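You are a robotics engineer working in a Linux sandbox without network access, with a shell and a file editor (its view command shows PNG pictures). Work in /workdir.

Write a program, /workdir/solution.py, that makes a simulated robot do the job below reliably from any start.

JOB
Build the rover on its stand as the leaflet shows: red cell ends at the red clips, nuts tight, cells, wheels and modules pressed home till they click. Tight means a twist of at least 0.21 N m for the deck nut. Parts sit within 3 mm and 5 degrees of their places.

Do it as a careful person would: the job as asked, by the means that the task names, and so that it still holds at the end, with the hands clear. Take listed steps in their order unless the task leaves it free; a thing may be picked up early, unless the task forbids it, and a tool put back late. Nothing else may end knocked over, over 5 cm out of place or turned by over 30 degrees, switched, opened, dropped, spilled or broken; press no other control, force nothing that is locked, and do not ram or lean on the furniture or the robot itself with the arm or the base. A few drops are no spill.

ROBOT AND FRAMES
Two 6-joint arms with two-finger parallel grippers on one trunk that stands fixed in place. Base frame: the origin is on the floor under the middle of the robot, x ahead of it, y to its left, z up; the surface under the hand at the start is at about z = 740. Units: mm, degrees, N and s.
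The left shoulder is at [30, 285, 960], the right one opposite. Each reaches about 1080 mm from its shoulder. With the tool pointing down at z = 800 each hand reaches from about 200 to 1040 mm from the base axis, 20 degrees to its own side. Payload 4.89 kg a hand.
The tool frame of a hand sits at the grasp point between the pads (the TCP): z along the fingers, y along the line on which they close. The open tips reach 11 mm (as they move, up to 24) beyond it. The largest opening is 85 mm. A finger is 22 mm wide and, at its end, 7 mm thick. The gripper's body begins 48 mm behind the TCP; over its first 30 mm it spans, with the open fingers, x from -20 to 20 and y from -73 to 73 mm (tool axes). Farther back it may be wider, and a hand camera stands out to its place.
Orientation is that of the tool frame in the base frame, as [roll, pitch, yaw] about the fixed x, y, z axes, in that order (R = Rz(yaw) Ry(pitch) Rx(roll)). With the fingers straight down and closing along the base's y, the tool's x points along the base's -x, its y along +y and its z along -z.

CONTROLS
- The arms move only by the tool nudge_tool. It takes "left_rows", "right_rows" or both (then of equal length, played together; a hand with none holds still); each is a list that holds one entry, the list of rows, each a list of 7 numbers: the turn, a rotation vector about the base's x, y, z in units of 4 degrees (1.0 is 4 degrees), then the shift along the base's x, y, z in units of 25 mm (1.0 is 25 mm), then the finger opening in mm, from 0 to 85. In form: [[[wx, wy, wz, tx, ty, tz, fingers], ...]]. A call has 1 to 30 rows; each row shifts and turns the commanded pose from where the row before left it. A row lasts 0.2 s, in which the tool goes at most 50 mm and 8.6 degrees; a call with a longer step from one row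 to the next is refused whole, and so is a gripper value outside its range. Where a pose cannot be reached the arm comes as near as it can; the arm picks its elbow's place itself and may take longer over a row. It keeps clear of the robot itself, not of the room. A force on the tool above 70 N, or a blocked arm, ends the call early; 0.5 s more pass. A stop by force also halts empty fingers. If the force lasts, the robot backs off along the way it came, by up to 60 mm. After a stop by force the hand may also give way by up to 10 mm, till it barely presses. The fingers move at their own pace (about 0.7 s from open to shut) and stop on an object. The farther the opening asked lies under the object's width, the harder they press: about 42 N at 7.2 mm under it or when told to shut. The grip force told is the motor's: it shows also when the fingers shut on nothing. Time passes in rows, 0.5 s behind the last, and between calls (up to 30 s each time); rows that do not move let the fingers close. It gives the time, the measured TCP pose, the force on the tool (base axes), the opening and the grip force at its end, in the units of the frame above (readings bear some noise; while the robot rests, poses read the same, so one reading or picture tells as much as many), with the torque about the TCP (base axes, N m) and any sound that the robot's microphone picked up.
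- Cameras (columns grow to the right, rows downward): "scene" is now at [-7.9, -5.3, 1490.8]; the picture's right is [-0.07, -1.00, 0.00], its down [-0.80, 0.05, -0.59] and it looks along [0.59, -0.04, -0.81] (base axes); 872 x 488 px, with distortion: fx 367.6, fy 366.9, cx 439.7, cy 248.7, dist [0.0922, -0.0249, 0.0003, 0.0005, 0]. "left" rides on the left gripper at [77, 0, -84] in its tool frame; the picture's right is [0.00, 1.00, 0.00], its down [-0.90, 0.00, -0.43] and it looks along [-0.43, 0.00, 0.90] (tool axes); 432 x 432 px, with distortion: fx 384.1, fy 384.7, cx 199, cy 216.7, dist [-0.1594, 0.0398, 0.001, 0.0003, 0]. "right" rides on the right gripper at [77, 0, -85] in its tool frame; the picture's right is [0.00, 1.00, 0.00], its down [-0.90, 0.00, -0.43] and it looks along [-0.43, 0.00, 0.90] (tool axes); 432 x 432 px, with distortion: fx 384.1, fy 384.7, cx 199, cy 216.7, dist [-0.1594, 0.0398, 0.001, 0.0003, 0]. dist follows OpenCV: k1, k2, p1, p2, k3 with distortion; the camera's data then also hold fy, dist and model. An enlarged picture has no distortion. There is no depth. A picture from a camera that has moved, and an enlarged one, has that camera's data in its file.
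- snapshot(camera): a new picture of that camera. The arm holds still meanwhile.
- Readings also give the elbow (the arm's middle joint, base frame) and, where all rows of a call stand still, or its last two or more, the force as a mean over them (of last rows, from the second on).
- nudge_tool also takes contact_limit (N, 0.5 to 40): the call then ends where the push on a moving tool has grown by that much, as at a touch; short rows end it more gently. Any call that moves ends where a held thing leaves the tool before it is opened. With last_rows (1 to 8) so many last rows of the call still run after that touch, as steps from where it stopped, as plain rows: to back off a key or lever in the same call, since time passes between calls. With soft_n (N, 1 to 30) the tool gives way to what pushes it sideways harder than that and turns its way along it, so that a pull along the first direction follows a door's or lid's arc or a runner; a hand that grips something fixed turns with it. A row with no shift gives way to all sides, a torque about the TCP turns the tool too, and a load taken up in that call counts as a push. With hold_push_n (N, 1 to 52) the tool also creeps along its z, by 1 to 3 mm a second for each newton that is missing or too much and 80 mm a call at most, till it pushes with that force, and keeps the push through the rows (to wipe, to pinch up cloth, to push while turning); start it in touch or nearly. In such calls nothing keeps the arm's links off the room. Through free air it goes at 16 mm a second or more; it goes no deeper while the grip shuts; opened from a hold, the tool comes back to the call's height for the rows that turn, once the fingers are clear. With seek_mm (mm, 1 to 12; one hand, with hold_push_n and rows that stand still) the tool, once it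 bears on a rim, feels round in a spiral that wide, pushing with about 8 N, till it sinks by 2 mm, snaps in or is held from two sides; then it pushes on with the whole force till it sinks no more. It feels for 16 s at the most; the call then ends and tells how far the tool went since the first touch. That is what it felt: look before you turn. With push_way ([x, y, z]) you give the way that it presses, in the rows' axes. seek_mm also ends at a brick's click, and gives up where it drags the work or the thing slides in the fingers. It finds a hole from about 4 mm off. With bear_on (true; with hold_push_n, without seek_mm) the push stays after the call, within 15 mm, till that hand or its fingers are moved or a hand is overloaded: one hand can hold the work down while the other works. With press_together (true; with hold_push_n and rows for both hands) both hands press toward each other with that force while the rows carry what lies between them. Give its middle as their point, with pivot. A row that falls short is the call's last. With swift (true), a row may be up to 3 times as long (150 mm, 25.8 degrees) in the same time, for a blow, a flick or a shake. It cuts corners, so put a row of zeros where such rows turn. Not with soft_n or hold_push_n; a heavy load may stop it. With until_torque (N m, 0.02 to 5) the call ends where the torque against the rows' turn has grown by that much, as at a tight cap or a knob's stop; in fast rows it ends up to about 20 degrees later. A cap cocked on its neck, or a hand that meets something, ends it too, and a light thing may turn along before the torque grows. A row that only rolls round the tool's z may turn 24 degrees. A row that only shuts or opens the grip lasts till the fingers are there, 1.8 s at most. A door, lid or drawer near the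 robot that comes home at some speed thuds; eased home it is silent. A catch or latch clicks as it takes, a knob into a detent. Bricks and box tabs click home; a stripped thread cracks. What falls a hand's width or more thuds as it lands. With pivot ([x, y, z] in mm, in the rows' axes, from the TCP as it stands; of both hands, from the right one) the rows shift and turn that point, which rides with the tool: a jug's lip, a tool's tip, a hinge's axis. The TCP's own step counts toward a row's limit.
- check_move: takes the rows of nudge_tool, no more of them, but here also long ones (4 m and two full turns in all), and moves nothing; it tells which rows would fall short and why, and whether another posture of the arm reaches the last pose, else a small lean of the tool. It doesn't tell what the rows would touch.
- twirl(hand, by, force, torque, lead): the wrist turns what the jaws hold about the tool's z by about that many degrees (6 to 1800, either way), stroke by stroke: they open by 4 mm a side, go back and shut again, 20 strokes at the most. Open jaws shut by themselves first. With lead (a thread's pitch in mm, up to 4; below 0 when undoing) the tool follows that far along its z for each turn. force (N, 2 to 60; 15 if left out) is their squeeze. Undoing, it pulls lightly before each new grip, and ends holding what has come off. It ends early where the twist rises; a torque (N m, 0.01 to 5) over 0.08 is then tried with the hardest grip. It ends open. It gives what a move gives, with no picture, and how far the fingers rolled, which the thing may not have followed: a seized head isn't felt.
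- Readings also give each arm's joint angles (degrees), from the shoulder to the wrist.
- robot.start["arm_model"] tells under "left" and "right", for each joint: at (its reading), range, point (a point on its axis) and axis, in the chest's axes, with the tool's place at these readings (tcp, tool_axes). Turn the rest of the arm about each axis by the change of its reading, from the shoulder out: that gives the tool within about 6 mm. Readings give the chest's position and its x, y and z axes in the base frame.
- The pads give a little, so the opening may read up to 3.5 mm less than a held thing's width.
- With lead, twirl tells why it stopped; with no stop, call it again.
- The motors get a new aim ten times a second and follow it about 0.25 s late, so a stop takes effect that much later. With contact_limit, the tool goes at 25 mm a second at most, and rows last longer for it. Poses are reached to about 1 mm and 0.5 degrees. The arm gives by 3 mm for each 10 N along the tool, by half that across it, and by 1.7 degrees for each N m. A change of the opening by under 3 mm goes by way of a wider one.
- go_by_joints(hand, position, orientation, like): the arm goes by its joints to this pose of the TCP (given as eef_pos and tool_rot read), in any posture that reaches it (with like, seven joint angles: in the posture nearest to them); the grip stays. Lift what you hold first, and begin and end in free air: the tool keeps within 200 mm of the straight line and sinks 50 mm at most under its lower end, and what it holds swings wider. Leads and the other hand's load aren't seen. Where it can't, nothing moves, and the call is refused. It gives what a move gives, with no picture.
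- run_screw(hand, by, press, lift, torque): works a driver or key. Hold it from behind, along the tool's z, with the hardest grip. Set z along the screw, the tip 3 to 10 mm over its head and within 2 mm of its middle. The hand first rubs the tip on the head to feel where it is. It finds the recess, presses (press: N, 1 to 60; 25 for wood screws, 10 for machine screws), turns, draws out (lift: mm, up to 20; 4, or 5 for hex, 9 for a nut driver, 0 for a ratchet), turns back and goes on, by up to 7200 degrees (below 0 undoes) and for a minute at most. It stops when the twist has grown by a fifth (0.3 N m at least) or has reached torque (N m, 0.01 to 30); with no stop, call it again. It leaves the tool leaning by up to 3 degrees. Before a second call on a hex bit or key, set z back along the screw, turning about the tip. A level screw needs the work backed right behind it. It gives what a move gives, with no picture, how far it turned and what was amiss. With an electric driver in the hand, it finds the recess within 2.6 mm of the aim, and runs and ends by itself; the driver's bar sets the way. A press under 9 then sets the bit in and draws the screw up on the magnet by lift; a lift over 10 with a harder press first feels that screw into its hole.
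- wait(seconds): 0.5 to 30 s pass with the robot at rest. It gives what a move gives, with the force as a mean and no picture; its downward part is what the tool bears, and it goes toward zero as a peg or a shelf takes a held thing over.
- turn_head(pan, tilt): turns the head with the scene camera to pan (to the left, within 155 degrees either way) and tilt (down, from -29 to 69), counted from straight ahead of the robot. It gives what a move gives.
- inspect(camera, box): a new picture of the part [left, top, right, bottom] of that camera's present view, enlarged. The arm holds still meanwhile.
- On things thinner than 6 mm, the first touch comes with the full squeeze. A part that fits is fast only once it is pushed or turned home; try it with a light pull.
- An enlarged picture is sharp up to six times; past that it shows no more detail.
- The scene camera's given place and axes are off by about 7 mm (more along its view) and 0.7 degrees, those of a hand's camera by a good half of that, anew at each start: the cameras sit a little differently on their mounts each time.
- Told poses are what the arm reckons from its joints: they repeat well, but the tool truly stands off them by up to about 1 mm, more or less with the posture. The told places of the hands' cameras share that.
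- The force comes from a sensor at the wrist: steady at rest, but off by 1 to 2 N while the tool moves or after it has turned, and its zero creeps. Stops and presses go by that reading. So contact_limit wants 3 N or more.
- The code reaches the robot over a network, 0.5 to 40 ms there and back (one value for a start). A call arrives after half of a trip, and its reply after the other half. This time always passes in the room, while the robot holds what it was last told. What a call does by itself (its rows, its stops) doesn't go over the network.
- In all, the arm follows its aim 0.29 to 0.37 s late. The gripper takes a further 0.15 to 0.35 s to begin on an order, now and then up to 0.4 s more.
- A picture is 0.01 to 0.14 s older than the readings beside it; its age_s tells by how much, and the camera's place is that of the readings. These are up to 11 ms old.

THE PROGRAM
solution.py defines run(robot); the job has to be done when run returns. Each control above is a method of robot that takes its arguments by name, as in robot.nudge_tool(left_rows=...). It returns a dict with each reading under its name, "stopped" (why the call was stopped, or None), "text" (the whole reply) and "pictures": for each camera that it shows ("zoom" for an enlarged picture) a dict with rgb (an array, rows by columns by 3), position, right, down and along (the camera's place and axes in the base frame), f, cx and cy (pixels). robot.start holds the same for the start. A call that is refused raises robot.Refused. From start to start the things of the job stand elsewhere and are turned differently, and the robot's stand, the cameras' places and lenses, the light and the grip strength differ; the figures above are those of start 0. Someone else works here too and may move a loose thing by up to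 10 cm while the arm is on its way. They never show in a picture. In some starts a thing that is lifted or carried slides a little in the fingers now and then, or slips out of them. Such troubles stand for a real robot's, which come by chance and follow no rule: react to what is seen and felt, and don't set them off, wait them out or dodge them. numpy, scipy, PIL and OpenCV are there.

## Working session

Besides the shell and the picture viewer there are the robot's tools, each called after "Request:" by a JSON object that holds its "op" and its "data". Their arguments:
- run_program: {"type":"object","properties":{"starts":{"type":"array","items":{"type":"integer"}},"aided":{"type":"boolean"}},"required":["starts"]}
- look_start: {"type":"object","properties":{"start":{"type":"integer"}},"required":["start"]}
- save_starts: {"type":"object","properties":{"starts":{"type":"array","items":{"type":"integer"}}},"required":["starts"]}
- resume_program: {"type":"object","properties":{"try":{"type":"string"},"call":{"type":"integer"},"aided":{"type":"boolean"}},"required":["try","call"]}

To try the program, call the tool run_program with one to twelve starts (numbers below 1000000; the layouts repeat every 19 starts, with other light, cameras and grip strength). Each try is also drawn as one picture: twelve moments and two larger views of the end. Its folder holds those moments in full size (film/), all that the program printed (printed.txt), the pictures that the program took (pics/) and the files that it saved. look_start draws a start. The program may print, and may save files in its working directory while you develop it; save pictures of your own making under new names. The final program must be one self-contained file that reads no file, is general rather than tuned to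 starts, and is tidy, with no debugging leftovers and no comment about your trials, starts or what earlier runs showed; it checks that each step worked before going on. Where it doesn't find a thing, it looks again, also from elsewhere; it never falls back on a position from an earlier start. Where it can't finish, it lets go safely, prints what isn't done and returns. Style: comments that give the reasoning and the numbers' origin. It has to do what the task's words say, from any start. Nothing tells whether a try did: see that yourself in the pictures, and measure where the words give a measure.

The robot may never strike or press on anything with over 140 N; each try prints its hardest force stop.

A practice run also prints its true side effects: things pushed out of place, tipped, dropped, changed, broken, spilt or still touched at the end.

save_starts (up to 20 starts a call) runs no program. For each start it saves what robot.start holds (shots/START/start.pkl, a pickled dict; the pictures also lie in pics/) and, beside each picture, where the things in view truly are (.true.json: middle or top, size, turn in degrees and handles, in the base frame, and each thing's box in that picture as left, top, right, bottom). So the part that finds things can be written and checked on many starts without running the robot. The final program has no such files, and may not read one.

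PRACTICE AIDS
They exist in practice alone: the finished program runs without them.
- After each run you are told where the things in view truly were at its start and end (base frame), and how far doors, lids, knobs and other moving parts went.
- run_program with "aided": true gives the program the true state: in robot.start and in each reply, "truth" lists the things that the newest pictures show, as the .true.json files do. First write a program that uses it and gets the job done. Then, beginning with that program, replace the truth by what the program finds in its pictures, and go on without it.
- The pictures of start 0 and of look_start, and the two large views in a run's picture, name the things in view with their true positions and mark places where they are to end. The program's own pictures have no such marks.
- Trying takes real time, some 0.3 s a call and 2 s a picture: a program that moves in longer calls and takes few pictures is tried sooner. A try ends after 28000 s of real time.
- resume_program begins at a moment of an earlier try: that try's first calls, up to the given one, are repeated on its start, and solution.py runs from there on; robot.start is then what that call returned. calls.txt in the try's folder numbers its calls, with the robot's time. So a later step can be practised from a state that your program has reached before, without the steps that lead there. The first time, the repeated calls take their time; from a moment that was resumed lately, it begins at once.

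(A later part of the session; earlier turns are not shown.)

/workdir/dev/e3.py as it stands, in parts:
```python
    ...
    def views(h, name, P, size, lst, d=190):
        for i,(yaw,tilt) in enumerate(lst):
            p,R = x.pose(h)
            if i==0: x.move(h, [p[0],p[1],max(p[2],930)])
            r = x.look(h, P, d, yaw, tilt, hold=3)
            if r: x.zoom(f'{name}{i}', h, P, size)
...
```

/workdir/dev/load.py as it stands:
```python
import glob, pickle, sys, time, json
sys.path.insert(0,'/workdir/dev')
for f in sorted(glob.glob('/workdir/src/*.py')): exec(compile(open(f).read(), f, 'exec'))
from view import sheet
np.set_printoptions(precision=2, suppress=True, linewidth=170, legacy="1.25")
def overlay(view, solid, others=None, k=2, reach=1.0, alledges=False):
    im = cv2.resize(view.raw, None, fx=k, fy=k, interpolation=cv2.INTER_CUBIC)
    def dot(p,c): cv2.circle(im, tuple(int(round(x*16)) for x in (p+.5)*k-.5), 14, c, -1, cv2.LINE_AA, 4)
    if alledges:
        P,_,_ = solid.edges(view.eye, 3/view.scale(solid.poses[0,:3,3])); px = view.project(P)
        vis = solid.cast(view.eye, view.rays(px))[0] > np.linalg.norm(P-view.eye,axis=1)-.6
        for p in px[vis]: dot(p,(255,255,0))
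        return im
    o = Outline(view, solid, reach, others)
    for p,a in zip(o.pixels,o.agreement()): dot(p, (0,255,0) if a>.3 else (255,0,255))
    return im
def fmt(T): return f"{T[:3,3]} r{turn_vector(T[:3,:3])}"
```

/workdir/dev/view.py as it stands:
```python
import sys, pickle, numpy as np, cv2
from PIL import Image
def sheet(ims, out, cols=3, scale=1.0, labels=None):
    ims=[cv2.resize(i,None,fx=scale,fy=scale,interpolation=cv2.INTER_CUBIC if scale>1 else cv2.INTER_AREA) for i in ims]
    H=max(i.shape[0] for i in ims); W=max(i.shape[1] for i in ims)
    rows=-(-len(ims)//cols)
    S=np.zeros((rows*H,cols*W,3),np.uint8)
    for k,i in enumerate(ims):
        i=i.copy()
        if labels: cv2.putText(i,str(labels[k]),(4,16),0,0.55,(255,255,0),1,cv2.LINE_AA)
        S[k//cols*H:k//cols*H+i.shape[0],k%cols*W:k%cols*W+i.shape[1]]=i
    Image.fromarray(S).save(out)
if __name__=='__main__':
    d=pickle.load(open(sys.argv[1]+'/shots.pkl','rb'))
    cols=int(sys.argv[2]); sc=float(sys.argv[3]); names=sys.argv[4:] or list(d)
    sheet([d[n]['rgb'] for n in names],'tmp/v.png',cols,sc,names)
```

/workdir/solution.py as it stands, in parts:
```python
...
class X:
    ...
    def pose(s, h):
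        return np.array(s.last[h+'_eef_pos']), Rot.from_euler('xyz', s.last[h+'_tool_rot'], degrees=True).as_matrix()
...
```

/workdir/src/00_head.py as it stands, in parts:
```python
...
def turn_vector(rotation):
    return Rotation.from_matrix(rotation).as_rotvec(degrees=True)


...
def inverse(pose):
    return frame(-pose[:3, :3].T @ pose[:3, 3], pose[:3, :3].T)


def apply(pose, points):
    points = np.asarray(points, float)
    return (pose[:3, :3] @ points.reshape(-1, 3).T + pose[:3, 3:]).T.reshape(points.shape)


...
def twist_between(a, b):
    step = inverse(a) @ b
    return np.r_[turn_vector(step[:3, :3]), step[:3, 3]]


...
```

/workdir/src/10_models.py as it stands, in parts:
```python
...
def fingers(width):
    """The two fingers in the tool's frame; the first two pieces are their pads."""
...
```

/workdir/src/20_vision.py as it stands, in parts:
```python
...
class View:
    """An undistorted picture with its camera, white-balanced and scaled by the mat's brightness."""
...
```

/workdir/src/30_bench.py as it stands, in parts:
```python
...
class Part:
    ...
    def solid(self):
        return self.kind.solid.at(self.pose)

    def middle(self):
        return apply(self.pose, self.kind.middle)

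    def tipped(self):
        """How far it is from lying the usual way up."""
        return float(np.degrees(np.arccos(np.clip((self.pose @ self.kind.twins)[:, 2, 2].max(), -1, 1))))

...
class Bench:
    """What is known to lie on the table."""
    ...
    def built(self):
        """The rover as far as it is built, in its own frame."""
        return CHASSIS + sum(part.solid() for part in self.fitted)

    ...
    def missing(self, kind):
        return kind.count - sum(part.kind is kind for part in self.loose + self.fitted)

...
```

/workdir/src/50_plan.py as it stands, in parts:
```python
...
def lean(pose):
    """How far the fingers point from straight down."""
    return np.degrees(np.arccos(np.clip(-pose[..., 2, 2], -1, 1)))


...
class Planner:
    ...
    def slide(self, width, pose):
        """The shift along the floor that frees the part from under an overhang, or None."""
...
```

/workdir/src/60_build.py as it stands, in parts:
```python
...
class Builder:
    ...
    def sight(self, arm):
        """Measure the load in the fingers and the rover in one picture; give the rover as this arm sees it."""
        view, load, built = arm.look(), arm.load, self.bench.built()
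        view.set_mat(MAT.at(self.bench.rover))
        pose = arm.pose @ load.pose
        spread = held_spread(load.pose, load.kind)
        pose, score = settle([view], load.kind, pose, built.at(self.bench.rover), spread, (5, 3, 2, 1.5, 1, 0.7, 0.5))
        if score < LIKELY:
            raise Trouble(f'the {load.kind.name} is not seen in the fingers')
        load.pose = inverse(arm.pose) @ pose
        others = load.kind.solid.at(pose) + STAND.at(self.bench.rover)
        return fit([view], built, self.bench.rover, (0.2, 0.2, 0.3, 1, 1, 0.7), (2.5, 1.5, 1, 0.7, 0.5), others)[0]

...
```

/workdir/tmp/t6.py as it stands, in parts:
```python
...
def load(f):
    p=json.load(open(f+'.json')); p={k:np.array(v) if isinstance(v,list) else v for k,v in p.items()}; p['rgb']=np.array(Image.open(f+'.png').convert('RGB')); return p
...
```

```bash
cd /workdir && cat > dev/debug.py <<'EOF'


# ======================= development hooks (not part of the final program)
import pickle, time, traceback, sys
np.set_printoptions(precision=2, suppress=True, linewidth=200, legacy='1.25')
_B, _views, _t0, _calls = [None], [], time.time(), [0]
def log(*a):
    b = _B[0]
    print(f'[{b.readings["time_s"]:6.1f} {time.time()-_t0:4.0f}s c{_calls[0]}]', *[round(x, 2) if isinstance(x, float) else x for x in a], flush=True)
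def fmt(T): return f"{T[:3,3]} r{turn_vector(T[:3,:3])}"
def _extra(reply):
    return ' | '.join(x for x in reply['text'].split('\n') if x and not x.startswith(('left_','right_','chest','head','time_s','left j','right j')))
_call = Arm.call
def call(self, control, **kw):
    r = _call(self, control, **kw); e = _extra(r)
    if e or r['stopped'] or 'hold_push_n' in kw:
        log('   ', control, {k: v for k, v in kw.items() if 'rows' not in k and k != 'push_way'}, 'F', self.force, 'w', self.width, 'stopped:', r['stopped'], '::', e.replace(str(r['stopped']), '<>')[:400])
    return r
Arm.call = call
def _snap():
    b = _B[0].bench
    return b and dict(rover=b.rover, leaflet=b.leaflet, loose=[(p.kind.name, p.pose, p.score) for p in b.loose], fitted=[(p.kind.name, p.pose) for p in b.fitted])
def _keep(v, tag, **more):
    _views.append(dict(tag=tag, view=v, before=_snap(), **more)); return v
_look = Arm.look
def look(self):
    return _keep(_look(self), sys._getframe(1).f_code.co_name, side=self.side, tool=self.pose, width=self.width, gains=self.gains, load=self.load and (self.load.kind.name, self.load.pose))
Arm.look = look
_zoom = Builder.zoom
Builder.zoom = lambda self, *a: _keep(_zoom(self, *a), 'scene', gains=self.scene_gains)
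def _wrap(cls, name, show):
    f = getattr(cls, name)
    def g(self, *a, **k):
        pre = show(self, a, None, None); t = time.time()
        r = f(self, *a, **k); show(self, a, (r, time.time() - t), pre); return r
    setattr(cls, name, g)
def _m(self, a, r, pre):
    if r is None: return a[1].pose
    log(f'  v{len(_views)-1} measure', a[1].kind.name, r[0], a[1].score, 'at', apply(inverse(self.rover), a[1].middle()).round(1), 'moved', (a[1].middle() - apply(pre, a[1].kind.middle)).round(1), 'tipped', a[1].tipped())
    _views[-1].setdefault('fits', []).append((a[1].kind.name, a[1].pose))
_wrap(Bench, 'measure', _m)
def _p(self, a, r, pre):
    if r is None: return
    P = r[0]; yaw = lambda T: round(np.degrees(np.arctan2(-T[1,0], -T[0,0])))
    log(f'  plan {self.part.kind.name} {r[1]:.1f}s', P and f'cost {P.cost:.1f} {P.arm.side} w{P.width} o{P.opening} lean {lean(P.pick):.0f}/{lean(P.put):.0f} yaw {yaw(P.pick)}/{yaw(P.put)} mid {apply(inverse(P.pick), self.part.middle()).round(0)} slide {P.slide.round(0)}')
_wrap(Planner, 'plan', _p)
def _s(self, a, r, pre):
    arm = a[0]
    if r is None: return arm.load.pose
    k = arm.load.kind
    log(f'  v{len(_views)-1} sight w', arm.width, 'score', arm.load.score, 'load moved', (apply(arm.load.pose, k.middle) - apply(pre, k.middle)).round(2), 'turned', turn_vector(arm.load.pose[:3,:3] @ pre[:3,:3].T).round(1), 'rover', twist_between(self.bench.rover, r[0]).round(2))
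    _views[-1]['fits'] = [(k.name, arm.pose @ arm.load.pose)]; _views[-1]['rover'] = r[0]
_wrap(Builder, 'sight', _s)
_cal = calibrate
def calibrate(*a, **k):
    r = _cal(*a, **k); log('  calibrate', len(a[0]), fmt(r[0]), 'mount', fmt(r[1]), r[2]); return r
def _f(self, a, r, pre):
    if r is None: return len(self.loose)
    log(f'  search {r[1]:.1f}s', *[f'{p.kind.name} {p.score:.2f}{apply(inverse(self.rover), p.middle()).round().astype(int)}' + ('T' if p.tipped() > 45 else '') for p in self.loose[pre:]], 'MISSING', [k.name for k in KINDS if self.missing(k)])
_wrap(Bench, 'search', _f)
_init = Builder.__init__
def init(self, robot):
    class Counting:
        def __getattr__(s, name):
            x = getattr(robot, name)
            if callable(x) and name != 'Refused': _calls[0] += 1
            return x
    _B[0] = self; _init(self, Counting())
Builder.__init__ = init
_run = run
def run(robot):
    try: _run(robot)
    except Exception: traceback.print_exc(file=sys.stdout)
    for d in _views:
        v = d.pop('view'); d.update(rgb=v.raw, told=v.told, pose=v.pose, f=v.f, centre=v.centre)
    pickle.dump(_views, open('views.pkl', 'wb'))
    log('end')
EOF
cat > dev/build.sh <<'EOF'
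#!/bin/sh
cd /workdir
cat src/*.py > solution.py
[ "$1" = final ] || cat dev/debug.py $@ >> solution.py
python3 -c "import ast;ast.parse(open('solution.py').read())"
EOF
chmod +x dev/build.sh
python3 - <<'EOF'
p='/workdir/src/60_build.py'
s=open(p).read()
s=s.replace("        load.pose = inverse(arm.pose) @ pose\n","        load.pose, load.score = inverse(arm.pose) @ pose, score\n")
open(p,'w').write(s)
EOF
cat >> dev/load.py <<'EOF'
KIND={k.name:k for k in KINDS}
def log(*a): print(*a)
def view_of(d):
    T=d['told']; v=View(dict(right=T[:3,0],down=T[:3,1],along=T[:3,2],position=T[:3,3],f=d['f'],cx=d['centre'][0],cy=d['centre'][1],rgb=d['rgb']),inverse(T)@d['pose'],d['gains'],fingers(np.clip(d['width'],0,85)).at(d['tool']) if 'tool' in d else None)
    return v
def bench_from(d):
    s=d['before']; b=Bench(s['rover'],s['leaflet']); b.loose=[Part(KIND[n],p,c) for n,p,c in s['loose']]; b.fitted=[Part(KIND[n],p) for n,p in s['fitted']]; return b
def views_of(run): return pickle.load(open(glob.glob(f'/workdir/runs/{run}*/views.pkl')[0],'rb'))
EOF
cat > dev/show.py <<'EOF'
# dev/show.py RUN cols scale idx... [raw]: pictures with fitted outlines -> tmp/v.png
exec(open('/workdir/dev/load.py').read())
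raw='raw' in sys.argv; a=[x for x in sys.argv if x!='raw']
D=views_of(a[1]); ims=[]; idx=[int(x) for x in a[4:]] or range(len(D))
for i in idx:
    d=D[i]; v=view_of(d); S=sum(KIND[n].solid.at(p) for n,p in d.get('fits',[]))
    if 'rover' in d: S=S+bench_from(d).built().at(d['rover'])
    ims.append(overlay(v,S,k=2) if S!=0 and not raw else cv2.resize(v.raw,None,fx=2,fy=2,interpolation=cv2.INTER_CUBIC))
sheet(ims,'/workdir/tmp/v.png',int(a[2]),float(a[3])/2,[f"{i} {D[i]['tag']}" for i in idx])
EOF
dev/build.sh; wc -l solution.py
```

```text
1554 solution.py
```

Request:
{"op": "run_program", "data": {"starts": [5]}}

```text
start 5: the program ran to its end; ended at 110 s after 39 calls; force stops 0; side effects: rv spacer1 is still touched; picture: runs/008_start5/film.png
truly, at the start (base frame, mm): gear motor middle [350.0, 63.0, 760.0], turned 90.0 degrees; gear motor middle [350.0, -262.0, 760.0], turned 90.0 degrees; gear motor middle [405.0, 63.0, 760.0], turned 90.0 degrees; gear motor middle [405.0, -262.0, 760.0], turned 90.0 degrees; deck spacer middle [254.0, -146.0, 750.0], turned -159.0 degrees; deck spacer middle [389.0, -191.0, 760.0], turned -119.0 degrees; top deck middle [585.0, -370.0, 765.0], turned 0.0 degrees; rover wheel middle [370.0, 175.0, 758.0], turned -90.0 degrees; rover wheel middle [345.0, -353.0, 758.0], turned -101.0 degrees; rover wheel middle [370.0, 265.0, 758.0], turned -90.0 degrees; rover wheel middle [370.0, -465.0, 758.0], turned -90.0 degrees; battery cell middle [607.0, 135.0, 759.0], turned -134.0 degrees; deck nut middle [479.0, -218.0, 757.0], turned -113.0 degrees; battery cell middle [520.0, -11.0, 759.0], turned -44.0 degrees; deck nut middle [428.0, -324.0, 757.0], turned -94.0 degrees; controller board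 middle [478.0, 111.0, 760.0], turned -113.0 degrees
truly, at the end (base frame, mm): gear motor middle [350.0, 63.0, 760.0], turned 90.0 degrees; gear motor middle [350.0, -262.0, 760.0], turned 90.0 degrees; gear motor middle [405.0, 63.0, 760.0], turned 90.0 degrees; gear motor middle [405.0, -262.0, 760.0], turned 90.0 degrees; deck spacer middle [254.0, -146.0, 750.0], turned -159.0 degrees; deck spacer middle [551.0, -100.0, 843.0], turned -118.0 degrees; top deck middle [585.0, -370.0, 765.0], turned 0.0 degrees; rover wheel middle [370.0, 175.0, 758.0], turned -90.0 degrees; rover wheel middle [345.0, -353.0, 758.0], turned -101.0 degrees; rover wheel middle [370.0, 265.0, 758.0], turned -90.0 degrees; rover wheel middle [370.0, -465.0, 758.0], turned -90.0 degrees; battery cell middle [606.0, 136.0, 759.0], turned -134.0 degrees; deck nut middle [479.0, -218.0, 757.0], turned -113.0 degrees; battery cell middle [519.0, -12.0, 759.0], turned -44.0 degrees; deck nut middle [428.0, -324.0, 757.0], turned -94.0 degrees; controller board middle [478.0, 111.0, 760.0], turned -113.0 degrees
61 -0.77  2.41] r[-0.07  0.1  -0.04] 0.64
[  58.4  110s c25]   calibrate 3 [ 485.13 -100.42  781.16] r[-0.02  0.28  0.06] mount [ 1.19 -0.69  2.12] r[-0.08  0.02  0.  ] 0.63
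[  62.2  118s c27]   calibrate 4 [ 485.16 -100.39  781.04] r[-0.01  0.28  0.08] mount [ 0.97 -0.88  2.39] r[-0.11  0.07 -0.03] 0.61
[  62.2  119s c27]   calibrate 4 [ 485.14 -100.39  780.91] r[-0.    0.28  0.1 ] mount [ 1.04 -0.87  2.51] r[-0.09  0.05 -0.04] 0.61
[  62.2  119s c27]   calibrate 3 [484.06 -99.96 780.37] r[-0.    0.25  0.16] mount [2.37 3.63 0.08] r[ 0.32  0.3  -0.66] 0.62
[  62.2  139s c27]   search 18.4s deck 0.67[ 108 -274  -25] motor 0.64[-80 163 -22] motor 0.63[-136  163  -22] motor 0.63[-135 -163  -22] motor 0.61[ -79 -163  -22] cell 0.52[ 34  89 -22] cell 0.51[122 235 -22] controller 0.45[ -8 211 -21] line sensor 0.54[-192 -113  -36] sonar 0.47[-97  92 -15] beacon 0.46[  18 -251  -18] wheel 0.65[-116  274  -24] wheel 0.62[-117  364  -24] wheel 0.43[-140 -253  -24] wheel 0.37[-114 -365  -24] nut 0.72[ -57 -224  -24] nut 0.71[  -6 -118  -24] spacer 0.66[-96 -91 -21] spacer 0.37[-232  -46  -32] MISSING []
[  62.2  139s c27]   plan spacer 0.5s cost 4.9 right w16 o32 lean 0/0 yaw 0/0 mid [ 0.  0. 23.] slide [0. 0. 0.]
[  94.2  177s c30]   v11 measure spacer True 0.73 at [-96.3 -91.  -21.6] moved [-0.2 -0.  -0.2] tipped 0.99
[  94.2  177s c30]   v11 measure motor True 0.68 at [-135.3 -161.9  -21.7] moved [-0.8  0.8  0.2] tipped 0.54
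[  94.2  178s c30]   v11 measure motor True 0.67 at [ -80.2 -161.9  -21.4] moved [-0.9  0.8  0.2] tipped 0.89
[  94.2  179s c30]   v11 measure line sensor True 0.6 at [-196.2 -111.1  -33.4] moved [-4.4  2.2  2.7] tipped 3.16
[  94.2  179s c30]   plan spacer 0.4s cost 4.2 right w16 o32 lean 1/0 yaw 0/0 mid [ 0.  0. 23.] slide [0. 0. 0.]
Traceback (most recent call last):
  File "solution.py", line 1549, in run
    try: _run(robot)
         ~~~~^^^^^^^
  File "solution.py", line 1477, in run
    Builder(robot).build()
    ~~~~~~~~~~~~~~~~~~~~^^
  File "solution.py", line 1472, in build
    self.seat(self.take(self.choose(place)))
    ~~~~~~~~~^^^^^^^^^^^^^^^^^^^^^^^^^^^^^^^
  File "solution.py", line 1445, in seat
    rover = self.sight(arm)
  File "solution.py", line 1512, in g
    r = f(self, *a, **k); show(self, a, (r, time.time() - t), pre); return r
  File "solution.py", line 1436, in sight
    raise Trouble(f'the {load.kind.name} is not seen in the fingers')
<run_path>.Trouble: the spacer is not seen in the fingers
[ 109.6  205s c39] end
```

```bash
cd /workdir && cut -c1-260 runs/008_start5/printed.txt | head -12; python3 dev/show.py 008 3 1.3 3 4 7 8 11 12; wc -l src/*
```

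```text
[  13.8   33s c9]   calibrate 1 [ 487.45 -102.51  781.08] r[ 0.03  0.07 -0.38] mount [ 0.56 -0.36 -0.06] r[-0.16 -0.01 -0.06] 0.66
[  20.3   43s c11]   calibrate 2 [ 483.7  -100.01  780.93] r[ 0.07  0.2  -0.4 ] mount [ 3.06 -1.77 -3.09] r[ 0.08 -0.01 -0.02] 0.65
[  25.6   52s c13]   calibrate 3 [484.02 -99.98 780.48] r[-0.06  0.28  0.12] mount [ 1.4  -1.49 -2.49] r[ 0.16  0.3  -0.49] 0.64
[  29.8   60s c15]   calibrate 4 [484.06 -99.96 779.76] r[0.   0.3  0.12] mount [ 1.27 -1.45 -1.78] r[ 0.25  0.33 -0.51] 0.58
[  36.6   72s c17]     nudge_tool {'contact_limit': 4} F [ 0.1 -0.2  2. ] w 0.0 stopped: stopped in row 15 (right hand): the force on the tool changed by as much as was asked; the commanded pose now lies on the row's line, as far along as the tool got :: <>
[  38.0   75s c18]   calibrate 4 [484.06 -99.96 780.37] r[-0.    0.25  0.16] mount [ 1.25 -1.4  -2.32] r[ 0.2   0.33 -0.54] 0.57
[  49.5   94s c21]   calibrate 1 [484.09 -99.99 780.42] r[0.   0.27 0.15] mount [ 1.38 -2.77  2.29] r[-0.22  0.04 -0.14] 0.64
[  53.1  101s c23]   calibrate 2 [ 485.4  -100.48  780.74] r[-0.    0.27  0.15] mount [ 0.61 -0.77  2.41] r[-0.07  0.1  -0.04] 0.64
[  58.4  110s c25]   calibrate 3 [ 485.13 -100.42  781.16] r[-0.02  0.28  0.06] mount [ 1.19 -0.69  2.12] r[-0.08  0.02  0.  ] 0.63
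[  62.2  118s c27]   calibrate 4 [ 485.16 -100.39  781.04] r[-0.01  0.28  0.08] mount [ 0.97 -0.88  2.39] r[-0.11  0.07 -0.03] 0.61
[  62.2  119s c27]   calibrate 4 [ 485.14 -100.39  780.91] r[-0.    0.28  0.1 ] mount [ 1.04 -0.87  2.51] r[-0.09  0.05 -0.04] 0.61
[  62.2  119s c27]   calibrate 3 [484.06 -99.96 780.37] r[-0.    0.25  0.16] mount [2.37 3.63 0.08] r[ 0.32  0.3  -0.66] 0.62
  204 src/00_head.py
  145 src/10_models.py
  329 src/20_vision.py
  176 src/30_bench.py
  167 src/40_arm.py
  205 src/50_plan.py
  251 src/60_build.py
 1477 total
```

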